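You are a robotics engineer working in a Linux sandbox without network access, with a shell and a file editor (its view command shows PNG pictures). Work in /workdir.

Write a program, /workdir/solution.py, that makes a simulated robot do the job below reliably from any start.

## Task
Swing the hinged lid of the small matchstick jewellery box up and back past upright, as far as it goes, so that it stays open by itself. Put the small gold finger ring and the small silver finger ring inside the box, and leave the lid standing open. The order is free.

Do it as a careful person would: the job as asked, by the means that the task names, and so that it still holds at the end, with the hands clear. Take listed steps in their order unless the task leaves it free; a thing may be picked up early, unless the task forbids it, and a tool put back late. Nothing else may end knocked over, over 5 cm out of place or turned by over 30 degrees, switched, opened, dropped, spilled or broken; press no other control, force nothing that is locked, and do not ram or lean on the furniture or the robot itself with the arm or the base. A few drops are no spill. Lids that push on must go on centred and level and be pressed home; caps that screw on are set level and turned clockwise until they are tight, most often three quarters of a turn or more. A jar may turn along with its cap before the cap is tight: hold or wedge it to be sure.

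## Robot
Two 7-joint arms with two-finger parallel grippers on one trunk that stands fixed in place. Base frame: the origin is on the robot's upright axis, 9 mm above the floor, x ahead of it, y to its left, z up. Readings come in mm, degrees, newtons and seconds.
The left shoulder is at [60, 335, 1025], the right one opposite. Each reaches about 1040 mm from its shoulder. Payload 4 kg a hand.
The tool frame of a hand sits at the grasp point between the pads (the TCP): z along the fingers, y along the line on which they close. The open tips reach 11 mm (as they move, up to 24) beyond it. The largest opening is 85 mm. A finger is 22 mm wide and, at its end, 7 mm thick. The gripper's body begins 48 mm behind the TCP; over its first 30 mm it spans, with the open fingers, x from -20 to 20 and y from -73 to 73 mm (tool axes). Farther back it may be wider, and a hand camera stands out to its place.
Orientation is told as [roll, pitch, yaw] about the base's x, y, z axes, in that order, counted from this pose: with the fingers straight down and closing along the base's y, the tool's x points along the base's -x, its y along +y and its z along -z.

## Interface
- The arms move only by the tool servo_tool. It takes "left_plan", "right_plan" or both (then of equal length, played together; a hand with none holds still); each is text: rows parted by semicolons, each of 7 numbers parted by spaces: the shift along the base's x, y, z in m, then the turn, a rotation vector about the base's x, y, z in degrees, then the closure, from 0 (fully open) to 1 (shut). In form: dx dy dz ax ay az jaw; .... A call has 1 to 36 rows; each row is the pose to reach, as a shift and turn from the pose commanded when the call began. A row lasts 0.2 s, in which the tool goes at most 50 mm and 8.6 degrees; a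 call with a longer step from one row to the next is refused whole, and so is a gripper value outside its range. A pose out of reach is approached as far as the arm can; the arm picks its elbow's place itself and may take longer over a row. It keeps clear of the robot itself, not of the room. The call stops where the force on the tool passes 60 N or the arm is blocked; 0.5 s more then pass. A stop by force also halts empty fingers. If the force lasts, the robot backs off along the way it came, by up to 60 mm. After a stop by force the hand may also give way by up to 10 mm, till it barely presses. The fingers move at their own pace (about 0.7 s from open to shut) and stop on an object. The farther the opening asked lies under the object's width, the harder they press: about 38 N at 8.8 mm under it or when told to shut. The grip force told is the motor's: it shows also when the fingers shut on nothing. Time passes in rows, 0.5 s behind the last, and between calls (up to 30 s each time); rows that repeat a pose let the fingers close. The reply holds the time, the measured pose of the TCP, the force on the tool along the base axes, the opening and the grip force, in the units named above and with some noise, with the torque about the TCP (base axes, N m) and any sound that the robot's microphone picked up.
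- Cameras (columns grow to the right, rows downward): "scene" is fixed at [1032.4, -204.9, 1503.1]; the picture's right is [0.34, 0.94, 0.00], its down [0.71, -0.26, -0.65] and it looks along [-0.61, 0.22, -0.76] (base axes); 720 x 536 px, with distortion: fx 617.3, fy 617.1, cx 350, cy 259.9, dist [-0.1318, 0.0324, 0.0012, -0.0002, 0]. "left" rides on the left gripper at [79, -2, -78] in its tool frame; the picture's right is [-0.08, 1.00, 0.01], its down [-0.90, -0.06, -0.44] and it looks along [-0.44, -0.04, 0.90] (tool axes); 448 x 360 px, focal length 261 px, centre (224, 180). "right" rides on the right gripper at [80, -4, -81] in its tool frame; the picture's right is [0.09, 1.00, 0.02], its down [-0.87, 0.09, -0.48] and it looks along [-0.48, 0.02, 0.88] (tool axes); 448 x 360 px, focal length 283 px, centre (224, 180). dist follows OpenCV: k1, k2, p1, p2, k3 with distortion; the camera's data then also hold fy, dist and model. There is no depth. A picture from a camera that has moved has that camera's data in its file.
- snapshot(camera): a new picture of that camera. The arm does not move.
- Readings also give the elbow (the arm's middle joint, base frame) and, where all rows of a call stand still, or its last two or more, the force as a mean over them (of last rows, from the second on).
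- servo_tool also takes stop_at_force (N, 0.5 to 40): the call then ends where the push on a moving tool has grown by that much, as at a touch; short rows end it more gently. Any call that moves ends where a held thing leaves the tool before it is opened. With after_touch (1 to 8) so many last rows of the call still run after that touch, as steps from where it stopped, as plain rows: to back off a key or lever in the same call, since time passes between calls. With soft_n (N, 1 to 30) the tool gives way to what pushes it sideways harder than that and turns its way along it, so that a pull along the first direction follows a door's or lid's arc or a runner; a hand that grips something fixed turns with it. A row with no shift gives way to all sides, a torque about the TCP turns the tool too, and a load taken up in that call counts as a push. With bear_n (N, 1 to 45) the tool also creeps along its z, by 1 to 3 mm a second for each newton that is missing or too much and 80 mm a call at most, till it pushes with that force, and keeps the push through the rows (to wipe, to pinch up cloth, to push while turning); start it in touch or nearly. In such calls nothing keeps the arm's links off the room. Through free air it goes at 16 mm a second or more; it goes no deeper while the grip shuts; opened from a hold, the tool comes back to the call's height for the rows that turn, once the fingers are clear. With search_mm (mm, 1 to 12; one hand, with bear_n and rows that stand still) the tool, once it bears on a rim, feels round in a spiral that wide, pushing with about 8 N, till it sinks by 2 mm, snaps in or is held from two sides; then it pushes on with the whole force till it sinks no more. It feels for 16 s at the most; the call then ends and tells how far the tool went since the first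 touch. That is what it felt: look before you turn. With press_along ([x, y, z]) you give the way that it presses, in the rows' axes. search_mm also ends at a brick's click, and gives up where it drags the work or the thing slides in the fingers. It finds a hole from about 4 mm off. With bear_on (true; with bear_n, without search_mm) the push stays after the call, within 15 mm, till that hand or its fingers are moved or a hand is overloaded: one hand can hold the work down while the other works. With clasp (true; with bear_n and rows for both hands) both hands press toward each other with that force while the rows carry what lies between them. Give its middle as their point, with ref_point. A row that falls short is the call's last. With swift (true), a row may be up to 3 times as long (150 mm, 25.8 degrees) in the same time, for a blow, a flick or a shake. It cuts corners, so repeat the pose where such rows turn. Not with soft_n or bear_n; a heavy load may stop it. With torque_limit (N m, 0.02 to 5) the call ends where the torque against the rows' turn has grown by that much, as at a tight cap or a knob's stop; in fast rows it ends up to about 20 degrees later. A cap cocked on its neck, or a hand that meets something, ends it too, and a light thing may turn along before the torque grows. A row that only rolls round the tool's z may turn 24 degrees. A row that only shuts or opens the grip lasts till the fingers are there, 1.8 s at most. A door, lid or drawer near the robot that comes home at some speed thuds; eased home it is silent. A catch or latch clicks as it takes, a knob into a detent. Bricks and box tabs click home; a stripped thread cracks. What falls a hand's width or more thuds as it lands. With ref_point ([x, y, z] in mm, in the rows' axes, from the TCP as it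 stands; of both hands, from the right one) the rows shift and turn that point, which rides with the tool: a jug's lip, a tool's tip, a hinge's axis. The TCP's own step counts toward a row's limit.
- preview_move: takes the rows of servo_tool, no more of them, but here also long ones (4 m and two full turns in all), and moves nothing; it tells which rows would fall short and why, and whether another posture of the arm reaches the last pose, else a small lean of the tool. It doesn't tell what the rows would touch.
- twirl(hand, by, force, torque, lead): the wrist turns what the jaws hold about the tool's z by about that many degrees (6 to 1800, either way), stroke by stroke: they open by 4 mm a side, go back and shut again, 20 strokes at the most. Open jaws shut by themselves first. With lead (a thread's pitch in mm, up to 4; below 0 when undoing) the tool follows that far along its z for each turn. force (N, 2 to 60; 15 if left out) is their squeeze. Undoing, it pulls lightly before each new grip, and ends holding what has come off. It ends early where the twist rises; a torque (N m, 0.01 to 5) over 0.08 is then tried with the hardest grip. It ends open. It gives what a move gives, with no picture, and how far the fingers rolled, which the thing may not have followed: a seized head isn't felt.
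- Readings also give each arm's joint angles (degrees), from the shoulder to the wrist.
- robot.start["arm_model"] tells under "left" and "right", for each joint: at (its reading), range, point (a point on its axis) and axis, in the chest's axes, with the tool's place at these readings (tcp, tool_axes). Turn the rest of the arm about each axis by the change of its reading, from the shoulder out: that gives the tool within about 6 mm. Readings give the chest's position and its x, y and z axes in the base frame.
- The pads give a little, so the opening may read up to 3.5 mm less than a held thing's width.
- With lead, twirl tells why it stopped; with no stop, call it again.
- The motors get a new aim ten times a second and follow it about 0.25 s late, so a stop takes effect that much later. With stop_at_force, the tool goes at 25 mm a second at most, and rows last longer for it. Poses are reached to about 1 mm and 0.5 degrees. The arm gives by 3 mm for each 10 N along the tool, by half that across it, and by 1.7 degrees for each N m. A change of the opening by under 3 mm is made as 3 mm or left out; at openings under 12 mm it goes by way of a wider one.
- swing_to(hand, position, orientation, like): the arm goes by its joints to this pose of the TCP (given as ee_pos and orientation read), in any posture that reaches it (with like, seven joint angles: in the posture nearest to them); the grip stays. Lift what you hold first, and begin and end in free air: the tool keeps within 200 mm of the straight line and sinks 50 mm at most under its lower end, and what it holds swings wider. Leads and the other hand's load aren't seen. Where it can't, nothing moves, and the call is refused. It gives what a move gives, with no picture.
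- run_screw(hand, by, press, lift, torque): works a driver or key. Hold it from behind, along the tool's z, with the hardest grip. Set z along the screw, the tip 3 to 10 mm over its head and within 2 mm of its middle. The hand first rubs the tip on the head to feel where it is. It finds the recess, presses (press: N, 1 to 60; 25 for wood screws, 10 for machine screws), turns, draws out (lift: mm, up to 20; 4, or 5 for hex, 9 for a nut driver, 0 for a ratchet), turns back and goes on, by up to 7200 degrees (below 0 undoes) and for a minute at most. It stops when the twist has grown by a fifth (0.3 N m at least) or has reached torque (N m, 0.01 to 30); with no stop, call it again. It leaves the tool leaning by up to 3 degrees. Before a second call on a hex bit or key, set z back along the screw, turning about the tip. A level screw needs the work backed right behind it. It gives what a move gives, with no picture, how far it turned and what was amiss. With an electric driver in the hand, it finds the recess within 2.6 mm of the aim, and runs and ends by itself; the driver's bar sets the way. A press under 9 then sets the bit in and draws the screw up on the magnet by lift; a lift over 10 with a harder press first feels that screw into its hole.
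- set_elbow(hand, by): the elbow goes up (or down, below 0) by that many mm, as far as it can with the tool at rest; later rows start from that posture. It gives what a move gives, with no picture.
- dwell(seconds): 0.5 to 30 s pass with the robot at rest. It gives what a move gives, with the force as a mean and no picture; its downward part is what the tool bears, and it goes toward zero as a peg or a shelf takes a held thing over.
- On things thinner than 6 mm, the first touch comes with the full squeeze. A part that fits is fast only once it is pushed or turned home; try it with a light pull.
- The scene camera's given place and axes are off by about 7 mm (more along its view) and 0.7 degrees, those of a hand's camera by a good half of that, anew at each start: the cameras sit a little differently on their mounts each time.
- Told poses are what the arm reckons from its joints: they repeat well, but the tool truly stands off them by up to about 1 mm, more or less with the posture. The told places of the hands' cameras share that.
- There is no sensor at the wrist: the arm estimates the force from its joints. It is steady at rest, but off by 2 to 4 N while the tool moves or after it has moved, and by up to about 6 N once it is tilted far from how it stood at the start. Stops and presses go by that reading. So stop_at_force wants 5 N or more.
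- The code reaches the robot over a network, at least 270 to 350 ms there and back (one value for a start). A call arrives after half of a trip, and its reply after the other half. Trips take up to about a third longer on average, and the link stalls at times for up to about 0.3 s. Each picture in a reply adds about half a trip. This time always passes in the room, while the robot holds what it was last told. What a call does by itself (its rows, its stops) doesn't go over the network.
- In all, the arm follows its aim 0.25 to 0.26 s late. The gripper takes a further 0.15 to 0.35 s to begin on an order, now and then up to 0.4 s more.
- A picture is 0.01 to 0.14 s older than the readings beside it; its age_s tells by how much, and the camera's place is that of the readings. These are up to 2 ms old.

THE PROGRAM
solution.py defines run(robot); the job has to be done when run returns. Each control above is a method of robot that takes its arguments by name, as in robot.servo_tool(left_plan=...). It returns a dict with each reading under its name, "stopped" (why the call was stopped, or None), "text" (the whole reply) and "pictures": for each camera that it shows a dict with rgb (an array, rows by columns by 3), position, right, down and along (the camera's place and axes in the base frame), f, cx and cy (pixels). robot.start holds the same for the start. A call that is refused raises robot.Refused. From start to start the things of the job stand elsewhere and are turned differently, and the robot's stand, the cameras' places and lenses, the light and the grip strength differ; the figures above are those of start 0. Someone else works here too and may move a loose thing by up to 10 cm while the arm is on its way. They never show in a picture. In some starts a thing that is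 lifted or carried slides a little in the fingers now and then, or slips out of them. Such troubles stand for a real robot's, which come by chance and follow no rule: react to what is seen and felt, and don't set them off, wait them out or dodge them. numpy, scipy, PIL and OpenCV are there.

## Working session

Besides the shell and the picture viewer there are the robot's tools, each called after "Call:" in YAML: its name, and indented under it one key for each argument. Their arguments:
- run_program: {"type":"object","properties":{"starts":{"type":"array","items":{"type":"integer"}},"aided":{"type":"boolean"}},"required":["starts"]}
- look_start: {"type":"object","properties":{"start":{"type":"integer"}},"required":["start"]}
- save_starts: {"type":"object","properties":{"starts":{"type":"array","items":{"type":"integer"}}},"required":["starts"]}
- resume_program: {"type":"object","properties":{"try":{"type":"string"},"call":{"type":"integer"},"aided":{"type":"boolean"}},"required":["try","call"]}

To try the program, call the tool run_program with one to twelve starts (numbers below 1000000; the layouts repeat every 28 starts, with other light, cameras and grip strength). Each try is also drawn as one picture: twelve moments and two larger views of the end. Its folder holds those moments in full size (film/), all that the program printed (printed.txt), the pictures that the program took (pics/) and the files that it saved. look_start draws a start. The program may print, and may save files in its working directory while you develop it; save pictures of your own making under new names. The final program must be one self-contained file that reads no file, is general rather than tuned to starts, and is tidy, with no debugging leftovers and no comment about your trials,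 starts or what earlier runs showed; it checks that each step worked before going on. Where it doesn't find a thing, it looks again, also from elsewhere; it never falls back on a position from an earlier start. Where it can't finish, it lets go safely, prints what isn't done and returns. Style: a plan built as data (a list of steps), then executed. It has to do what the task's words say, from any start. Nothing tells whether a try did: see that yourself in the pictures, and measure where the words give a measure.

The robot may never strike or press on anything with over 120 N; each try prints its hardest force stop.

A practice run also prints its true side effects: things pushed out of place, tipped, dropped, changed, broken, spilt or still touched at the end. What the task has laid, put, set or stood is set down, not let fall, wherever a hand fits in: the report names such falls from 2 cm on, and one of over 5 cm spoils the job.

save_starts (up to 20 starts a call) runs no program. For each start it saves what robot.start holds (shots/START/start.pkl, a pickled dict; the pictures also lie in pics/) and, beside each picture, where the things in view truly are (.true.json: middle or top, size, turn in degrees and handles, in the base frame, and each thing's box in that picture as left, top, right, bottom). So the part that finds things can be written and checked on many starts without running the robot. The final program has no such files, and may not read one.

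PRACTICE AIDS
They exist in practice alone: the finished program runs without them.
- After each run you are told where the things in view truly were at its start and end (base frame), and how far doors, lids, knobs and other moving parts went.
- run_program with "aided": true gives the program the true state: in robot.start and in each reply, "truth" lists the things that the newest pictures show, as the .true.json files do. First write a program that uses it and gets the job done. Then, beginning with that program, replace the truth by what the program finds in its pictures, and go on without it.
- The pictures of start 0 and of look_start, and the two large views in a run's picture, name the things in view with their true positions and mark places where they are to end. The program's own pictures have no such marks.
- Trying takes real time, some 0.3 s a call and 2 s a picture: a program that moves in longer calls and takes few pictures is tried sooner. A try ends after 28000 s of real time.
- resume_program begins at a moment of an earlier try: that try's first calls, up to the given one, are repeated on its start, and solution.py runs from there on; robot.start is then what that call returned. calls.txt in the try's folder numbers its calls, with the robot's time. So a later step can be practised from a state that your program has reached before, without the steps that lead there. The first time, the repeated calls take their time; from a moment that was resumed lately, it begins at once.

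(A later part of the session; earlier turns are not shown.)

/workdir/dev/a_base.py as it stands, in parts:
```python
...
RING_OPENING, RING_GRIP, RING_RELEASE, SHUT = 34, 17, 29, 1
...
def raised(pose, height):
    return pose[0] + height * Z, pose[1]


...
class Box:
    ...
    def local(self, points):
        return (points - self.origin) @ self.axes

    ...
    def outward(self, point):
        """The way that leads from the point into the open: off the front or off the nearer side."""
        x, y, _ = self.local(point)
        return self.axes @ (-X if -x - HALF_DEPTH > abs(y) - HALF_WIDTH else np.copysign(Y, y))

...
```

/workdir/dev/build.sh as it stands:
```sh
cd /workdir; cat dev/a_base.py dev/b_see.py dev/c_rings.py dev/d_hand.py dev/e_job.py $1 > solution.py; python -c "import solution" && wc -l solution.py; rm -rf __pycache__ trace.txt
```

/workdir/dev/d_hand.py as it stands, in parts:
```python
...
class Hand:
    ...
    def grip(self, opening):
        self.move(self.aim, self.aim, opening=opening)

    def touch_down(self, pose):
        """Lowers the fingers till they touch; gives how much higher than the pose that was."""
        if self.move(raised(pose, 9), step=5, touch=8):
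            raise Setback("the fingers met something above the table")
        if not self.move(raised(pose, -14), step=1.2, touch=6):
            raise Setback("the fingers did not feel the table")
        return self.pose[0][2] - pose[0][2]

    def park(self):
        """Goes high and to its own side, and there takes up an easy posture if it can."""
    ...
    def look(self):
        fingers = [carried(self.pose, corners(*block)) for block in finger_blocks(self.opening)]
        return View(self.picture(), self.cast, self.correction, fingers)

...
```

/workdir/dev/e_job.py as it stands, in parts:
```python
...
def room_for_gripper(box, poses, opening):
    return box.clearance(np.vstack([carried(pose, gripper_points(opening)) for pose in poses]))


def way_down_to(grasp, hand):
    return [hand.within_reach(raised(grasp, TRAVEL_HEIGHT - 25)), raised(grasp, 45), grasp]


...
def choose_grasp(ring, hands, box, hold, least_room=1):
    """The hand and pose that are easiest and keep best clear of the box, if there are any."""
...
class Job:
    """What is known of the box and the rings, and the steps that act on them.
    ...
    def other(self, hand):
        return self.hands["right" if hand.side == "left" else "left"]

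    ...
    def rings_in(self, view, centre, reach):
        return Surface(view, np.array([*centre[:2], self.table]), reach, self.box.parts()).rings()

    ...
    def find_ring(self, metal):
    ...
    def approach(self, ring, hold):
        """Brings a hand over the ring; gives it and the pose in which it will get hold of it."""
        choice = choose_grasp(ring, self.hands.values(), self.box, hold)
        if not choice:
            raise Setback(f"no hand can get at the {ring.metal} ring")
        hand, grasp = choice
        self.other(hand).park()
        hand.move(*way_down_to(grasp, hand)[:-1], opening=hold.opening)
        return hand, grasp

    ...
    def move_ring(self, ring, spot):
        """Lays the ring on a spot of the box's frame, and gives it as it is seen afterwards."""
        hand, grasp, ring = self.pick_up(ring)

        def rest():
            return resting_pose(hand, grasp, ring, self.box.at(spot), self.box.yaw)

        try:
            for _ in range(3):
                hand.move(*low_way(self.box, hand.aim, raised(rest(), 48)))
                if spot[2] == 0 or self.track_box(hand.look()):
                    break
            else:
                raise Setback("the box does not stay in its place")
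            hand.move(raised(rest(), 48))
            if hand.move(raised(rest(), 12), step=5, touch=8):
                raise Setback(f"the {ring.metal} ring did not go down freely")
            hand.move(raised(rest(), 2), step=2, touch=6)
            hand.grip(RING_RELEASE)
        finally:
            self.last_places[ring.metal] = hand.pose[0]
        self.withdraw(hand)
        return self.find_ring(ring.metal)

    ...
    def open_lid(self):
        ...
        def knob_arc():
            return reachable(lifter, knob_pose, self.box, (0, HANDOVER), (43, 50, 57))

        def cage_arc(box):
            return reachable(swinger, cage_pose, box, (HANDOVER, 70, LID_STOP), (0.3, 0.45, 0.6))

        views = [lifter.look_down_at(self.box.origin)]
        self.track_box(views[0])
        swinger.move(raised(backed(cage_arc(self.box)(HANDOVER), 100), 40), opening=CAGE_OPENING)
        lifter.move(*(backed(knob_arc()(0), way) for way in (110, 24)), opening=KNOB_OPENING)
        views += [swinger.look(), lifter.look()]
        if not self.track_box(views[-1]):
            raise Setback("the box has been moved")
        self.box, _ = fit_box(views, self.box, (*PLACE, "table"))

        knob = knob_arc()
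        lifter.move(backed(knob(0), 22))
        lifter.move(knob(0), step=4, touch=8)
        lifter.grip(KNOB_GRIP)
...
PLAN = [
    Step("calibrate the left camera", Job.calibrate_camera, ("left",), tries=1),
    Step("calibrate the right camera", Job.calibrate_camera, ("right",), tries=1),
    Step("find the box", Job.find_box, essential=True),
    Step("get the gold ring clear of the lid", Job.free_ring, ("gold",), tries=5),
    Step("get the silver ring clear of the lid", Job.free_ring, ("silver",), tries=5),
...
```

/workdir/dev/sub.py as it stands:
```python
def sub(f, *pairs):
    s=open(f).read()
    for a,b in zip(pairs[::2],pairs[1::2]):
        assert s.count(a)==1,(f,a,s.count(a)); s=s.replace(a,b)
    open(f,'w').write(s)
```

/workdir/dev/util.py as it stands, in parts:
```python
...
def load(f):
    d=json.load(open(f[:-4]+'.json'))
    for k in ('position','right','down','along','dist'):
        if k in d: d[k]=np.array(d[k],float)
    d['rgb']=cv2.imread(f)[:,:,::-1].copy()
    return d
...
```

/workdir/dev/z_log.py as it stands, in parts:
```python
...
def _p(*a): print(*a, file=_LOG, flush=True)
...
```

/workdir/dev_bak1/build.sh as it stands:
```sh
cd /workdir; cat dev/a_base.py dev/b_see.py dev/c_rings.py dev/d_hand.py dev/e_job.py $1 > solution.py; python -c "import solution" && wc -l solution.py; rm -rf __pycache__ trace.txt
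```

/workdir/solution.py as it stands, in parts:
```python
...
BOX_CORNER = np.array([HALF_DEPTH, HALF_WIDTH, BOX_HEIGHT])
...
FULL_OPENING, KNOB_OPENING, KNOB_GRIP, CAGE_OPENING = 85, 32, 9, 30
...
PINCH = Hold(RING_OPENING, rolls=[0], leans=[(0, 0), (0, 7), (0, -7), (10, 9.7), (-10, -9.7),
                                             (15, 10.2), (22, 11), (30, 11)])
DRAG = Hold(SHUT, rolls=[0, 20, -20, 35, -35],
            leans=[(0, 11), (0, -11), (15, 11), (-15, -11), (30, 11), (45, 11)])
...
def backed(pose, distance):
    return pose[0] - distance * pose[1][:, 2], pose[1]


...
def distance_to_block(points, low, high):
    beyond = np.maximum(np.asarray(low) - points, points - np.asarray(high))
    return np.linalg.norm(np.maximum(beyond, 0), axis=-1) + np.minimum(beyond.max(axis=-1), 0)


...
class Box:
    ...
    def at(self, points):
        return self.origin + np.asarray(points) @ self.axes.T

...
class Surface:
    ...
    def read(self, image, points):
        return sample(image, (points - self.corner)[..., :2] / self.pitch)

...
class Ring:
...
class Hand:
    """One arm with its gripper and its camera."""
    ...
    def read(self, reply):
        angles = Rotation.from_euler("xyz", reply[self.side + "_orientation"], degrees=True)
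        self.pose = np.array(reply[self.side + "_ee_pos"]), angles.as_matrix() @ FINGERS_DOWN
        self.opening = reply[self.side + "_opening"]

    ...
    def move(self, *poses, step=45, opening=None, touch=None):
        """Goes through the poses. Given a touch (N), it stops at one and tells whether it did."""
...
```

Call:
run_program:
  starts: [9,40,41]

```text
start 9: the program ran to its end; ended at 699 s after 327 calls; force stops 0; side effects: none; picture: runs/021_start9/film.png
truly, at the start (base frame, mm): jewellery box lid middle [663.0, -53.0, 800.0], turned to -0.0 degrees (shut 0.0, open 110.0); gold ring middle [564.0, 129.0, 756.0], turned 70.0 degrees; silver ring middle [689.0, -427.0, 757.0], turned -79.0 degrees; bangle middle [645.0, 247.0, 757.0], turned -92.0 degrees; matchstick jewellery box middle [665.0, -54.0, 776.0], turned -92.0 degrees
truly, at the end (base frame, mm): jewellery box lid middle [719.0, -56.0, 833.0], turned to 110.0 degrees (shut 0.0, open 110.0); gold ring middle [655.0, 71.0, 756.0], turned -19.0 degrees; jewellery box top [665.0, -54.0, 759.0], turned -92.0 degrees; silver ring middle [689.0, -427.0, 757.0], turned -79.0 degrees; bangle middle [645.0, 247.0, 757.0], turned -92.0 degrees; matchstick jewellery box middle [665.0, -54.0, 776.0], turned -92.0 degrees
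truly, parts that move: jewellery box lid turns from 0 (shut) to 110 (open) degrees: -0 at the start, -0 to 110 on the way, 110 at the end; tweezer leg turns from 0 (shut) to 4 (open) degrees: -0 at the start, -0 to -0 on the way, -0 at the end
(-15, 66) at [-13.8  78.    0. ] ok
(-47, 0) at [-55.8  -0.8   0. ] ok
(25, 66) at [24.3 73.8  0. ] dragged to [ 25.7 108.4   0. ] ok
(60, 66) at [56.2 73.4  0. ] dragged to [ 57.1 109.1   0. ] ok
(80, 55) at [80.4 59.6  0. ] dragged to [77.2 97.1  0. ] no hand can get at the gold ring
(80, 55) at [75.3 96.1  0. ] dragged to [ 75.5 133.7   0. ] ok
(-10, -66) at [-10.2 -70.7   0. ] dragged to [ -10. -105.    0.] ok
(30, -68) at [ 29.9 -74.9   0. ] dragged to [  28.5 -113.1    0. ] ok

start 40: the program crashed; ended at 467 s after 228 calls; force stops 1, the hardest at 153 N; side effects: casket tipped; casket was pushed out of place; ring gold is still touched; picture: runs/021_start40/film.png
truly, at the start (base frame, mm): jewellery box lid middle [698.0, 23.0, 814.0], turned to -0.0 degrees (shut 0.0, open 110.0); gold ring middle [723.0, 421.0, 770.0], turned 41.0 degrees; silver ring middle [717.0, -114.0, 770.0], turned 29.0 degrees; bangle middle [656.0, 321.0, 770.0], turned -87.0 degrees; matchstick jewellery box middle [700.0, 23.0, 789.0], turned -87.0 degrees
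truly, at the end (base frame, mm): jewellery box lid middle [729.0, 25.0, 780.0], turned to 83.3 degrees (shut 0.0, open 110.0); gold ring middle [774.0, 84.0, 770.0], turned 144.0 degrees; jewellery box top [661.0, -20.0, 806.0], turned -56.0 degrees; silver ring middle [717.0, -114.0, 770.0], turned 29.0 degrees; matchstick jewellery box middle [675.0, -11.0, 808.0], turned -56.0 degrees; card strip middle [902.0, 114.0, 769.0], its own corners [[865.0, 127.0, 769.0], [871.0, 90.0, 769.0], [938.0, 101.0, 769.0], [932.0, 138.0, 769.0]], 100% lying open; matchstick gable middle [926.0, 62.0, 770.0], turned -87.0 degrees; long matchstick panel middle [885.0, 193.0, 771.0], turned -87.0 degrees; glue brush middle [914.0, -91.0, 772.0], turned 5.0 degrees; pencil middle [1019.0, -2.0, 772.0], turned -40.0 degrees; bangle middle [656.0, 321.0, 770.0], turned -87.0 degrees; varnish brush middle [902.0, -205.0, 774.0], turned 2.0 degrees; match middle [910.0, 354.0, 770.0], turned -109.0 degrees; tweezers middle [897.0, 405.0, 772.0], turned 65.0 degrees; match middle [782.0, 398.0, 770.0], turned -78.0 degrees; match middle [784.0, 410.0, 772.0], turned 32.0 degrees
truly, parts that move: jewellery box lid turns from 0 (shut) to 110 (open) degrees: -0 at the start, -0 to 110 on the way, 83.3 at the end; tweezer leg turns from 0 (shut) to 4 (open) degrees: -0 at the start, -0 to -0 on the way, -0 at the end
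(-15, 66) at [-14.3  76.2   0. ] ok
(-47, 0) at [-56.7   0.3   0. ] ok
(25, 66) at [24.8 70.9  0. ] dragged to [ 24.4 105.7   0. ] ok
(60, 66) at [57.  72.8  0. ] dragged to [ 56.3 111.3   0. ] ok
(80, 55) at [76.7 56.8  0. ] no hand can get at the gold ring
(80, 55) at [77.1 57.9  0. ] no hand can get at the gold ring
(80, 55) at [77.4 57.9  0. ] no hand can get at the gold ring
(80, 55) at [76.9 58.3  0. ] no hand can get at the gold ring
Traceback (most recent call last):
  File "solution.py", line 1189, in run
    try: _run(_Proxy(robot))
         ~~~~^^^^^^^^^^^^^^^
  File "solution.py", line 1208, in _run
    h.move(*way_down_to(G0, h)[:-1], opening=SHUT); h.touch_down(G0)
    ~~~~~~^^^^^^^^^^^^^^^^^^^^^^^^^^^^^^^^^^^^^^^^
  File "solution.py", line 655, in move
    raise Setback(f"the {self.side} hand stopped: {reply['stopped'] or 'out of reach'}")
<run_path>.Setback: the right hand stopped: stopped in row 14 (right hand): the force on the tool passed its limit at 153 N (the readings are from after the stop); the commanded pose is now the measured one

start 41: the program crashed; ended at 430 s after 223 calls; force stops 0; side effects: casket tipped; casket was pushed out of place; casket is still touched; picture: runs/021_start41/film.png
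truly, at the start (base frame, mm): jewellery box lid middle [682.0, 65.0, 799.0], turned to -0.0 degrees (shut 0.0, open 110.0); gold ring middle [580.0, 273.0, 755.0], turned -33.0 degrees; jewellery box top [684.0, 65.0, 758.0], turned -84.0 degrees; silver ring middle [595.0, -155.0, 756.0], turned 162.0 degrees; bangle middle [621.0, 360.0, 756.0], turned -84.0 degrees; matchstick jewellery box middle [684.0, 65.0, 775.0], turned -84.0 degrees; match middle [726.0, 521.0, 755.0], turned 75.0 degrees
truly, at the end (base frame, mm): jewellery box lid middle [796.0, 84.0, 767.0], turned to 89.6 degrees (shut 0.0, open 110.0); gold ring middle [755.0, 133.0, 755.0], turned 108.0 degrees; jewellery box top [714.0, 68.0, 792.0], turned -79.0 degrees; silver ring middle [595.0, -155.0, 756.0], turned 162.0 degrees; matchstick jewellery box middle [731.0, 71.0, 795.0], turned -79.0 degrees; card strip middle [880.0, 169.0, 754.0], its own corners [[842.0, 180.0, 754.0], [851.0, 144.0, 754.0], [917.0, 159.0, 754.0], [908.0, 195.0, 754.0]], 100% lying open; matchstick gable middle [908.0, 120.0, 756.0], turned -84.0 degrees; long matchstick panel middle [858.0, 248.0, 757.0], turned -84.0 degrees; glue brush middle [857.0, -87.0, 758.0], turned 0.0 degrees; bangle middle [621.0, 360.0, 756.0], turned -84.0 degrees; pencil middle [1048.0, 75.0, 758.0], turned -90.0 degrees; tweezers middle [891.0, 406.0, 758.0], turned 126.0 degrees; varnish brush middle [915.0, -142.0, 760.0], turned 0.0 degrees; glue dish middle [1047.0, -90.0, 767.0], turned -83.0 degrees; eraser middle [1120.0, 129.0, 760.0], turned -14.0 degrees; card sheet middle [1108.0, 259.0, 754.0], its own corners [[1044.0, 323.0, 754.0], [1068.0, 177.0, 754.0], [1172.0, 194.0, 754.0], [1148.0, 340.0, 754.0]],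 100% lying open
truly, parts that move: jewellery box lid turns from 0 (shut) to 110 (open) degrees: -0 at the start, -0 to 110 on the way, 89.6 at the end; tweezer leg turns from 0 (shut) to 4 (open) degrees: -0 at the start, -0 to -0 on the way, -0 at the end
(-15, 66) at [-13.6  76.2   0. ] ok
(-47, 0) at [-67.9   0.7   0. ] ok
(25, 66) at [24.  70.9  0. ] dragged to [ 23.5 109.9   0. ] ok
(60, 66) at [58.  68.9  0. ] dragged to [ 56.5 107.    0. ] ok
(80, 55) at [77. 58.  0.] no hand can get at the gold ring
(80, 55) at [76.8 59.4  0. ] no hand can get at the gold ring
(80, 55) at [77.7 59.7  0. ] no hand can get at the gold ring
(80, 55) at [77.2 59.3  0. ] no hand can get at the gold ring
Traceback (most recent call last):
  File "solution.py", line 1189, in run
    try: _run(_Proxy(robot))
         ~~~~^^^^^^^^^^^^^^^
  File "solution.py", line 1208, in _run
    h.move(*way_down_to(G0, h)[:-1], opening=SHUT); h.touch_down(G0)
                                                    ~~~~~~~~~~~~^^^^
  File "solution.py", line 666, in touch_down
    raise Setback("the fingers met something above the table")
<run_path>.Setback: the fingers met something above the table
```

```bash
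cd /workdir && cat > /tmp/ed.py <<'EOF'
exec(open('dev/sub.py').read())
sub('dev/e_job.py',
'''        hand.move(*way_down_to(grasp, hand)[:-1], opening=hold.opening)
''',
'''        high, low, _ = way_down_to(grasp, hand)
        hand.move(high, opening=hold.opening)
        hand.move(low, step=10)
''',
'''        lifter.move(*(backed(knob_arc()(0), way) for way in (110, 24)), opening=KNOB_OPENING)
''',
'''        lifter.move(backed(knob_arc()(0), 110), opening=KNOB_OPENING)
        lifter.move(backed(knob_arc()(0), 24), step=10)
''')
EOF
python /tmp/ed.py; sh dev/build.sh; cat > dev/g2.py <<'EOF'
import pickle,time,json,glob
exec(open('solution.py').read())
class R: start=pickle.load(open('shots/0/start.pkl','rb'))
H=[Hand(R,s) for s in ('left','right')]
class S:
    def clutter(s,p): return 0
for box in (Box(705,0,760,0,0),Box(665,10,760,1,0),Box(690,-80,760,-7,0)):
    print(box); t0=time.time()
    for x in (30,55,60,65,70,80,90,105):
        row=''
        for y in range(-105,106,15):
            if distance_to_block(np.array([x,y,1.]),-BOX_CORNER,BOX_CORNER)<11: row+='    #'; continue
            r=Ring('gold',box.at([x,y,0]),S())
            c=choose_grasp(r,H,box,PINCH); d=c or choose_grasp(r,H,box,DRAG)
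            row+=('  p%2d'%room_for_gripper(box,[c[1]],34)) if c else ('  d%2d'%room_for_gripper(box,[d[1]],1)) if d else '    .'
        print(f'{x:4}',row)
    print(time.time()-t0)
EOF
export OMP_NUM_THREADS=1; python dev/g2.py
```

```text
1143 solution.py
Box(x=705, y=0, table=760, yaw=0, lid=0)
  30   p17  p10  d10    #    #    #    #    #    #    #    #    #  p 6  p10  p17
  55   p10  p13  p 6  p 4  d 7  d 6  d 5  d 4  d 5  d 6  d 8  p 4  p 6  p13  p10
  60   p14  p11  p 9  p 6  p 4  d 3  d10  d 9  d10  d 3  p 4  p 6  p 9  p11  p14
  65   p19  p16  p13  p11  p 3  p 3  p 2  p 1  p 2  p 3  p 2  p11  p13  p16  p19
  70   p23  p20  p17  p 9  p 4  p 3  p 3  p 2  p 3  p 3  p 4  p 9  p17  p20  p23
  80   p23  p20  p13  p11  p13  p12  p 3  d 6  p 3  p12  p13  p11  p 6  p20  p23
  90   p13  p13  p13  p10  p13  p10  d 8  d 8  d 9  p13  p13  p11  p13  p13  p17
 105   p13  p21  p14  p15  p 6  d11  d11  d 3  d11  d25  p 7  p22  p14  p13  p13
3.748164415359497
Box(x=665, y=10, table=760, yaw=1, lid=0)
  30   p17  p10  p 6    #    #    #    #    #    #    #    #    #  p 5  p10  p16
  55   p18  p11  p 8  p 3  d 8  d 6  d 6  d 5  d 6  d 7  p 4  p 8  p 8  p11  p18
  60   p12  p16  p13  p 1  p 4  p 4  p 3  p 2  p 2  p 2  p 2  p11  p12  p15  p12
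  65   p17  p14  p 9  p11  p 8  p 7  p 7  p 6  p 7  p 7  p 9  p 9  p11  p14  p17
  70   p22  p12  p17  p16  p10  p10  p11  p11  p11  p10  p10  p 7  p16  p19  p22
  80   p23  p23  p23  p16  p17  p16  p 9  p 9  p 9  p15  p16  p17  p19  p28  p32
  90   p23  p23  p23  p16  p23  p18  p12  p11  p 9  p19  p23  p17  p23  p23  p35
 105   p23  p23  p23  p23  p12  p10  p 9  p13  p 9  p21  p20  p23  p23  p23  p23
2.9468421936035156
Box(x=690, y=-80, table=760, yaw=-7, lid=0)
  30   p17  p10  p 6    #    #    #    #    #    #    #    #    #  d10  p14  p 9
  55   p18  p11  p 8  p 7  p 4  d 7  d 6  d 6  d 5  d 6  d 8  p 2  p 7  p 9  p13
  60   p12  p16  p13  p11  p 9  p 1  p 1  p 1  p 2  p 3  p 4  p 7  p 9  p11  p10
  65   p17  p14  p11  p 9  p 7  p 7  p 6  p 6  p 7  p 8  p 9  p10  p 9  p11  p13
  70   p22  p19  p16  p14  p 5  p10  p11  p11  p12  p12  p 9  p10  p10  p13  p13
  80   p32  p29  p19  p17  p17  p16  p 9  p 9  p 9  p 9  p13  p13  p13  p13  p18
  90   p41  p31  p23  p16  p23  p18  p 9  p 9  p10  p13  p13  p 6  p13  p15  p13
 105   p23  p23  p23  p23  p20  p18  p14  p11  p11  p11  p13  p15  p16  p15  p27
2.87839674949646
```

```bash
cd /workdir && cat > dev/x6.py <<'EOF'

_whole = _run
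def _run(robot):
    job = Job(robot)
    for step in PLAN[:3]: step.action(job, *step.arguments)
    targets = [(66, 0), (70, 25), (80, -5), (66, -35), (90, 10), (62, 15)]
    target = targets[int(abs(robot.start['left_ee_pos'][0]) * 10) % 6]
    p = job.box.at([*target, 0])
    c = choose_grasp(Ring('gold', p, job.find_ring('silver').surface), job.hands.values(), job.box, PINCH)
    while not c:
        p = p + 5 * job.box.outward(p); c = choose_grasp(Ring('gold', p, job.find_ring('silver').surface), job.hands.values(), job.box, PINCH)
    h, G = c; metal = 'gold' if h.side == 'left' else 'silver'
    ring = job.move_ring(job.find_ring(metal), np.array([-140, 130 * h.sign, 0]))
    job.other(h).park()
    G0 = (G[0] + ring.position - p, G[1])
    assert room_for_gripper(job.box, [G0], 34) > 10
    hi, lo, _ = way_down_to(G0, h); h.move(hi, opening=34); h.move(lo, step=10)
    ring2 = job.rings_in(h.look(), ring.position, 10)[0]; G0 = (G0[0] + ring2.position - ring.position, G0[1])
    h.touch_down(G0); z = h.aim[0][2]; h.grip(RING_GRIP); h.move(lo, hi, step=20)
    hi, lo, _ = way_down_to(G, h); h.move(hi); h.move(lo, raised(G, z + 2 - G[0][2]), step=8); h.grip(RING_RELEASE); h.move(lo, hi, step=10)
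    h.park(); print('staged', metal, job.box.local(p))
    robot.start = {**robot.start, **robot.dwell(seconds=0.5)}
    _p('=======')
    _whole(robot)
EOF
sh dev/build.sh "dev/z_log.py dev/x6.py"
```

```text
1217 solution.py
```

Call:
run_program:
  starts: [57,59,60,62,68]

```text
start 57: the program ran to its end; ended at 384 s after 195 calls; force stops 0; side effects: none; picture: runs/022_start57/film.png
truly, at the start (base frame, mm): jewellery box lid middle [675.0, 18.0, 808.0], turned to -0.0 degrees (shut 0.0, open 110.0); gold ring middle [745.0, 330.0, 764.0], turned -105.0 degrees; jewellery box top [676.0, 18.0, 766.0], turned -92.0 degrees; silver ring middle [575.0, -45.0, 764.0], turned 28.0 degrees; bangle middle [658.0, 319.0, 764.0], turned -92.0 degrees; matchstick jewellery box middle [676.0, 18.0, 783.0], turned -92.0 degrees
truly, at the end (base frame, mm): jewellery box lid middle [735.0, 17.0, 841.0], turned to 110.0 degrees (shut 0.0, open 110.0); gold ring middle [679.0, 35.0, 768.0], turned -164.0 degrees; jewellery box top [681.0, 17.0, 766.0], turned -89.0 degrees; silver ring middle [679.0, -3.0, 768.0], turned 40.0 degrees; bangle middle [658.0, 319.0, 764.0], turned -92.0 degrees
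truly, parts that move: jewellery box lid turns from 0 (shut) to 110 (open) degrees: -0 at the start, -0 to 110 on the way, 110 at the end
staged gold [65.5 -0.4  1.7]
Setback while trying to put the silver ring in the box: the silver ring did not go down freely
Done: the lid stands open and both rings lie in the box.

start 59: the program ran to its end; ended at 385 s after 199 calls; force stops 0; side effects: none; picture: runs/022_start59/film.png
truly, at the start (base frame, mm): jewellery box lid middle [696.0, 56.0, 811.0], turned to -0.0 degrees (shut 0.0, open 110.0); gold ring middle [738.0, 289.0, 767.0], turned 82.0 degrees; silver ring middle [671.0, -236.0, 768.0], turned -41.0 degrees; matchstick jewellery box middle [697.0, 56.0, 787.0], turned -85.0 degrees; bangle middle [644.0, 353.0, 768.0], turned -85.0 degrees
truly, at the end (base frame, mm): jewellery box lid middle [752.0, 61.0, 844.0], turned to 110.0 degrees (shut 0.0, open 110.0); gold ring middle [700.0, 38.0, 771.0], turned 77.0 degrees; jewellery box top [698.0, 56.0, 770.0], turned -85.0 degrees; silver ring middle [696.0, 74.0, 772.0], turned -16.0 degrees; bangle middle [644.0, 353.0, 768.0], turned -85.0 degrees; matchstick jewellery box middle [698.0, 56.0, 787.0], turned -85.0 degrees
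truly, parts that move: jewellery box lid turns from 0 (shut) to 110 (open) degrees: -0 at the start, -0 to 110 on the way, 110 at the end; tweezer leg turns from 0 (shut) to 4 (open) degrees: -0 at the start, -0 to -0 on the way, -0 at the end
staged gold [ 65.3 -35.6   1.7]
Done: the lid stands open and both rings lie in the box.

start 60: the program ran to its end; ended at 365 s after 195 calls; force stops 0; side effects: none; picture: runs/022_start60/film.png
truly, at the start (base frame, mm): jewellery box lid middle [686.0, -46.0, 802.0], turned to -0.0 degrees (shut 0.0, open 110.0); gold ring middle [546.0, 16.0, 758.0], turned -20.0 degrees; silver ring middle [625.0, -426.0, 759.0], turned -75.0 degrees; bangle middle [663.0, 255.0, 759.0], turned -91.0 degrees; matchstick jewellery box middle [688.0, -46.0, 778.0], turned -91.0 degrees; match middle [767.0, 335.0, 758.0], turned -44.0 degrees; match middle [785.0, 349.0, 758.0], turned 128.0 degrees; match middle [831.0, 299.0, 758.0], turned 51.0 degrees; match middle [851.0, 256.0, 758.0], turned -43.0 degrees
truly, at the end (base frame, mm): jewellery box lid middle [747.0, -48.0, 835.0], turned to 110.0 degrees (shut 0.0, open 110.0); gold ring middle [692.0, -27.0, 762.0], turned -20.0 degrees; jewellery box top [693.0, -46.0, 761.0], turned -93.0 degrees; silver ring middle [691.0, -64.0, 763.0], turned -44.0 degrees; bangle middle [663.0, 255.0, 759.0], turned -91.0 degrees; match middle [767.0, 335.0, 758.0], turned -44.0 degrees; matchstick jewellery box middle [693.0, -46.0, 778.0], turned -93.0 degrees
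truly, parts that move: jewellery box lid turns from 0 (shut) to 110 (open) degrees: -0 at the start, -0 to 110 on the way, 110 at the end; tweezer leg turns from 0 (shut) to 4 (open) degrees: -0 at the start, -0 to -0 on the way, -0 at the end
staged silver [69.7 25.5  1.9]
Done: the lid stands open and both rings lie in the box.

start 62: the program ran to its end; ended at 509 s after 272 calls; force stops 0; side effects: none; picture: runs/022_start62/film.png
truly, at the start (base frame, mm): jewellery box lid middle [668.0, 14.0, 806.0], turned to -0.0 degrees (shut 0.0, open 110.0); gold ring middle [735.0, 78.0, 762.0], turned -166.0 degrees; silver ring middle [612.0, -150.0, 763.0], turned 157.0 degrees; bangle middle [634.0, 313.0, 763.0], turned -89.0 degrees; matchstick jewellery box middle [670.0, 14.0, 782.0], turned -89.0 degrees
truly, at the end (base frame, mm): jewellery box lid middle [725.0, 14.0, 839.0], turned to 110.0 degrees (shut 0.0, open 110.0); gold ring middle [669.0, 31.0, 766.0], turned 169.0 degrees; jewellery box top [671.0, 12.0, 765.0], turned -88.0 degrees; silver ring middle [669.0, -7.0, 767.0], turned -139.0 degrees; bangle middle [634.0, 313.0, 763.0], turned -89.0 degrees; matchstick jewellery box middle [671.0, 12.0, 782.0], turned -88.0 degrees
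truly, parts that move: jewellery box lid turns from 0 (shut) to 110 (open) degrees: -0 at the start, -0 to 110 on the way, 110 at the end; tweezer leg turns from 0 (shut) to 4 (open) degrees: -0 at the start, -0 to -0 on the way, -0 at the end
staged silver [ 63.9 -34.9   3. ]
Setback while trying to get the silver ring clear of the lid: the right hand stopped: stopped in row 3 (right hand): the held thing left the tool; the commanded pose is now the measured one
Setback while trying to get the silver ring clear of the lid: the fingers missed the silver ring
Setback while trying to get the silver ring clear of the lid: the right hand stopped: stopped in row 10 (right hand): the held thing left the tool; the commanded pose is now the measured one
Done: the lid stands open and both rings lie in the box.

start 68: the program ran to its end; ended at 339 s after 187 calls; force stops 0; side effects: none; picture: runs/022_start68/film.png
truly, at the start (base frame, mm): jewellery box lid middle [698.0, 23.0, 799.0], turned to -0.0 degrees (shut 0.0, open 110.0); gold ring middle [723.0, 422.0, 755.0], turned 41.0 degrees; silver ring middle [717.0, -113.0, 756.0], turned 29.0 degrees; matchstick jewellery box middle [700.0, 23.0, 775.0], turned -87.0 degrees
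truly, at the end (base frame, mm): jewellery box lid middle [755.0, 26.0, 832.0], turned to 110.0 degrees (shut 0.0, open 110.0); gold ring middle [699.0, 41.0, 759.0], turned -6.0 degrees; jewellery box top [701.0, 23.0, 758.0], turned -87.0 degrees; silver ring middle [701.0, 4.0, 760.0], turned 39.0 degrees; bangle middle [656.0, 321.0, 756.0], turned -87.0 degrees
truly, parts that move: jewellery box lid turns from 0 (shut) to 110 (open) degrees: -0 at the start, -0 to 110 on the way, 110 at the end
staged gold [70.5 24.2  0. ]
Done: the lid stands open and both rings lie in the box.
```

```bash
cd /workdir && T=runs/022_start57/trace.txt; n=$(grep -n "clear_hands" $T | head -1 | cut -d: -f1); sed -n "$((n-16)),$((n+4))p" $T | cut -c1-190; echo; T=runs/022_start62/trace.txt; sed -n '/=======/,$p' $T | grep "grasp\|pick_up\|move_ring<free" | grep -v "snap\|park\|look_down" | cut -c1-200 | sed 's/<move_ring<free_ring//' | sed -n '14,62p'
```

```text
   rings [('silver', array([575.8, -45.2, 762.8]), 0.91, 0.009), ('gold', array([683.8,  34.8, 762.8]), 0.79, 0.128)]
   grasp 34 1 ('right', array([ 0. ,  0. , -0.8]), array([ 0. ,  0. , 22.9]), np.float64(49.3))
   grasp 34 1 ('right', array([ 0. ,  0. , -0.8]), array([ 0. ,  0. , 22.9]), np.float64(49.3))
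165 327.0 servo r [575.7 -45.  930.4] [ 0  0 -1] 34.0 [ 12  49 -39  62  29  78 132] [ 0.1 -0.1 -0.6] approach<pick_up<move_ring<stow_ring  
166 329.8 servo r [575.7 -45.2 830.9] [ 0  0 -1] 34.0 [ 12  55 -37  70  33  65 129] [ 0.2 -0.3 -0.4] approach<pick_up<move_ring<stow_ring  
167 snap right pick_up<move_ring<stow_ring
   rings [('silver', array([574.4, -45.1, 762.8]), 0.88, 0.008)]
168 332.9 servo r [574.6 -45.  794.8] [ 0  0 -1] 34.0 [ 12  58 -36  72  34  61 128] [-0.1  0.6  0.2] touch_down<pick_up<move_ring<stow_ring  
169 336.2 servo r [574.8 -44.7 785.4] [ 0  0 -1] 34.0 [ 12  58 -35  72  34  60 128] [ 0.3 -1.1  0.6] touch_down<pick_up<move_ring<stow_ring stopped in row 12 (right hand): the force on the t
170 337.8 servo r [574.7 -44.4 786.5] [ 0  0 -1] 23.2 [ 12  58 -35  72  34  60 128] [0.7 0.4 2.8] grip<pick_up<move_ring<stow_ring  
171 339.3 servo r [574.  -45.3 805.9] [ 0  0 -1] 23.2 [ 12  56 -36  72  34  62 128] [ 0.2 -1.3 -0.3] pick_up<move_ring<stow_ring  
172 342.0 servo r [679.2  -2.9 839.2] [ 0 -4  1] 22.9 [ 19  66 -35  39  35  77 140] [ 1.1 -1.   0.3] move_ring<stow_ring  
173 snap right move_ring<stow_ring
   fit track_box 1 (681.7 16.8 762.5 yaw 0.5 lid 110.0) 0.85
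174 343.7 servo r [678.8  -1.6 838.3] [ 0 -4  1] 22.9 [ 19  66 -35  39  35  77 139] [ 0.7 -0.5 -0.1] move_ring<stow_ring  
175 345.1 servo r [677.8  -1.5 823.3] [ 0 -4  1] 14.0 [ 19  67 -34  41  35  75 139] [1.1 0.7 1.4] move_ring<stow_ring stopped in row 4 (right hand): the held thing left the tool; 
176 346.3 servo r [677.8  -1.5 823.4] [ 0 -4  1] 16.7 [ 19  67 -34  41  35  75 139] [1.  0.8 1.3] grip<clear_hands  
177 348.0 servo r [677.8  -1.5 823.4] [ 0 -4  1] 28.8 [ 19  67 -34  41  35  75 139] [1.2 0.8 1.4] grip<clear_hands  
178 349.9 servo r [672.6  -1.3 892.9] [ 0 -4  1] 28.8 [ 20  63 -35  36  33  83 141] [ 0.1 -0.5 -1.1] withdraw<clear_hands  
179 350.9 servo r [672.4  -1.5 932.9] [ 0 -4  1] 28.8 [ 22  62 -35  30  33  89 143] [ 1.  -0.5 -1.5] withdraw<clear_hands  
180 353.7 servo r [ 449.6 -280.3 1060.8] [  0   0 -15] 28.8 [-26  16 -43  90  11  78 146] [ 0.6  0.3 -0.9] park<clear_hands  

104 178.6 servo l [673.8 203.8 787.2] [ 0 -4  1] 29.6 [ -2  59 -32  67  34  58 146] [ 2.7 -1.2  0.9] grip  
105 180.5 servo l [668.8 204.  856.8] [ 0 -4  1] 29.6 [ -3  54 -34  66  31  65 148] [ 1.9 -2.2 -1.2] withdraw  
106 181.8 servo l [668.6 203.3 931.7] [ 0 -4  1] 29.6 [ -3  50 -36  59  29  75 151] [1.9 0.4 1.8] withdraw  
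   grasp 34 18 ('left', array([ 0. ,  0. , 17.9]), array([ 0. ,  0. , 22.9]), np.float64(64.8))
   grasp 34 18 None
   grasp 34 1 ('right', array([  0. , -10. ,  -5.2]), array([ 9.7,  0. , 23.2]), np.float64(9.1))
   grasp 34 1 ('right', array([  0. , -10. ,  -5.2]), array([ 9.7,  0. , 23.2]), np.float64(9.1))
115 196.7 servo r [727.7 -27.6 925.9] [  0 -10  -5] 34.4 [ 21  64 -32  25  35  86 141] [-1.2 -1.3 -0.4] approach<pick_up  
116 199.6 servo r [743.3 -20.  829.8] [  0 -10  -5] 34.4 [ 20  71 -30  28  35  76 139] [0.1 0.3 0.4] approach<pick_up  
118 202.6 servo r [743.9 -20.6 795. ] [  0 -10  -5] 34.4 [ 20  73 -30  31  35  72 138] [ 1.4 -0.8  0.5] touch_down<pick_up  
119 206.6 servo r [744.3 -20.6 784.3] [  0 -10  -5] 34.4 [ 20  74 -30  31  35  72 138] [-0.8 -1.2  1.1] touch_down<pick_up stopped in row 16 (right hand): the force on the tool cha
120 208.5 servo r [744.6 -20.3 785.3] [  0 -10  -5] 22.4 [ 20  74 -30  31  35  72 138] [-0.6  0.   1.9] grip<pick_up  
121 210.0 servo r [742.8 -19.7 804.6] [  0 -10  -5] 16.7 [ 20  72 -30  30  35  73 138] [0.7 0.7 0.9] pick_up stopped in row 3 (right hand): the held thing left the tool; 
   grasp 34 18 ('left', array([ 0.,  0., 18.]), array([ 0. ,  0. , 22.9]), np.float64(65.2))
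   grasp 34 18 None
   grasp 34 1 ('right', array([ -0. , -10. ,  -5.4]), array([ 9.7, -0. , 23.2]), np.float64(7.6))
   grasp 34 1 ('right', array([ -0. , -10. ,  -5.4]), array([ 9.7, -0. , 23.2]), np.float64(7.6))
138 239.9 servo r [729.9 -30.2 925.3] [  0 -10  -5] 34.4 [ 21  65 -30  24  33  86 142] [ 0.9 -1.2 -0.7] approach<pick_up  
139 242.8 servo r [741.8 -25.5 828.9] [  0 -10  -5] 34.4 [ 20  70 -28  30  33  76 140] [-0.6 -0.4 -0.8] approach<pick_up  
141 245.8 servo r [741.  -24.8 793.4] [  0 -10  -5] 34.4 [ 20  72 -28  33  34  71 138] [-0.2 -0.3  0.2] touch_down<pick_up  
142 249.1 servo r [741.  -24.5 784.2] [  0 -10  -5] 34.4 [ 20  73 -28  33  34  70 138] [-1.1 -1.2  2.4] touch_down<pick_up stopped in row 12 (right hand): the force on the tool cha
143 250.8 servo r [741.1 -24.8 785. ] [  0 -10  -5] 17.7 [ 20  73 -28  33  34  70 138] [-0.4 -0.2  2.8] grip<pick_up  
144 252.3 servo r [741.9 -24.6 804. ] [  0 -10  -5] 17.7 [ 20  71 -28  33  33  72 138] [ 0.7 -0.9 -0.9] pick_up  
   grasp 34 18 ('left', array([ 0. ,  0. , 17.9]), array([ 0. ,  0. , 22.9]), np.float64(65.2))
   grasp 34 18 None
   grasp 34 1 None
   grasp 1 1 ('right', array([20.,  0., -5.]), array([11. , -5.2, 24.2]), np.float64(7.4))
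165 292.6 servo r [732.1 -30.4 928.1] [20  0 -5] 0.0 [ 10  68 -44  22  23  86 150] [ 0.5 -0.5 -0.6] approach<drag_clear<pick_up  
166 295.4 servo r [733.9 -29.4 829.1] [20  0 -5] 0.0 [  6  72 -45  35  26  71 149] [-0.3 -0.7 -1.2] approach<drag_clear<pick_up  
167 297.9 servo r [734.2 -28.4 793.6] [20  0 -5] 0.0 [  6  74 -45  37  26  68 149] [-1.1  0.7 -0.2] touch_down<drag_clear<pick_up  
168 301.2 servo r [734.8 -28.9 786.3] [20  0 -5] 0.0 [  5  75 -44  37  26  66 149] [-1.9 -1.   1.2] touch_down<drag_clear<pick_up stopped in row 12 (right hand): the force on the t
169 303.3 servo r [735.2 -67.9 786.1] [20  0 -5] 0.0 [  1  74 -45  42  26  65 151] [-1.2 -0.5  3.1] drag_clear<pick_up  
170 305.3 servo r [732.4 -93.  849.2] [20  0 -5] 0.0 [ -2  68 -46  42  25  71 152] [ 0.  -0.4  0.2] withdraw<drag_clear<pick_up  
171 306.6 servo r [732.  -93.2 930.1] [20  0 -5] 0.0 [  1  64 -46  33  23  81 152] [-0.4  1.2 -0.7] withdraw<drag_clear<pick_up  
   grasp 34 1 ('right', array([  0. ,   0. , -82.8]), array([ 7. , -0. , 22.9]), np.float64(9.3))
174 313.7 servo r [700.6 -78.5 917. ] [  0   0 -83] 34.4 [ 16  64 -26  26  24  92  70] [-0.4 -0.4 -0.9] approach<pick_up  
175 316.6 servo r [728.8 -67.9 827.3] [  0   0 -83] 34.4 [ 18  75 -25  17  24  89  72] [-1.7 -0.1 -0.5] approach<pick_up  
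177 319.8 servo r [726.6 -67.5 790.7] [  0   0 -83] 34.4 [ 17  76 -28  23  27  84  70] [ 0.2  0.7 -1. ] touch_down<pick_up  
178 323.1 servo r [726.8 -67.4 782.6] [  0   0 -83] 34.4 [ 17  76 -27  23  27  83  70] [-0.5 -0.8  0.2] touch_down<pick_up stopped in row 12 (right hand): the force on the tool cha
179 325.4 servo r [727.  -67.1 783.7] [  0   0 -83] 22.4 [ 17  76 -27  23  27  83  70] [-0.2 -0.1  3.4] grip<pick_up  
180 326.9 servo r [727.1 -66.8 802.5] [  0   0 -83] 22.4 [ 18  76 -27  20  26  86  71] [-0.1  0.5 -1.1] pick_up  
181 329.6 servo r [ 699.3 -113.7  802.4] [  0  -3 -22] 16.7 [  8  65 -35  50  36  70 122] [-0.5 -1.  -0.9] move_ring<free_ring stopped in row 10 (right hand): the held thing left the tool 
   grasp 34 18 ('left', array([ 0. ,  0. , 17.9]), array([ 0. ,  0. , 22.9]), np.float64(64.4))
   grasp 34 18 ('right', array([  0.,   0., -56.]), array([ 0. ,  0. , 22.9]), np.float64(20.5))
   grasp 34 1 ('left', array([ 0. ,  0. , 17.9]), array([ 0. ,  0. , 22.9]), np.float64(67.7))
   grasp 34 1 ('left', array([ 0. ,  0. , 17.9]), array([ 0. ,  0. , 22.9]), np.float64(67.7))
225 416.3 servo l [675.9 203.8 930.2] [ 0  0 18] 33.6 [  0  53 -34  50  27  82 137] [ 0.3 -2.4 -0.5] approach<pick_up<move_ring<stow_ring  
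226 419.3 servo l [675.8 202.4 830. ] [ 0  0 18] 33.6 [ -1  58 -32  59  29  70 134] [-1.3 -0.4  2.2] approach<pick_up<move_ring<stow_ring  
228 422.3 servo l [675.1 203.7 793.7] [ 0  0 18] 33.6 [ -1  61 -31  61  30  65 133] [0.6 0.1 0.3] touch_down<pick_up<move_ring<stow_ring  
```

```bash
cd /workdir && sed -i 's/ring did not go down freely")/ring met something or slipped on its way down")/' dev/e_job.py && sh dev/build.sh dev/z_log.py
```

```text
1193 solution.py
```

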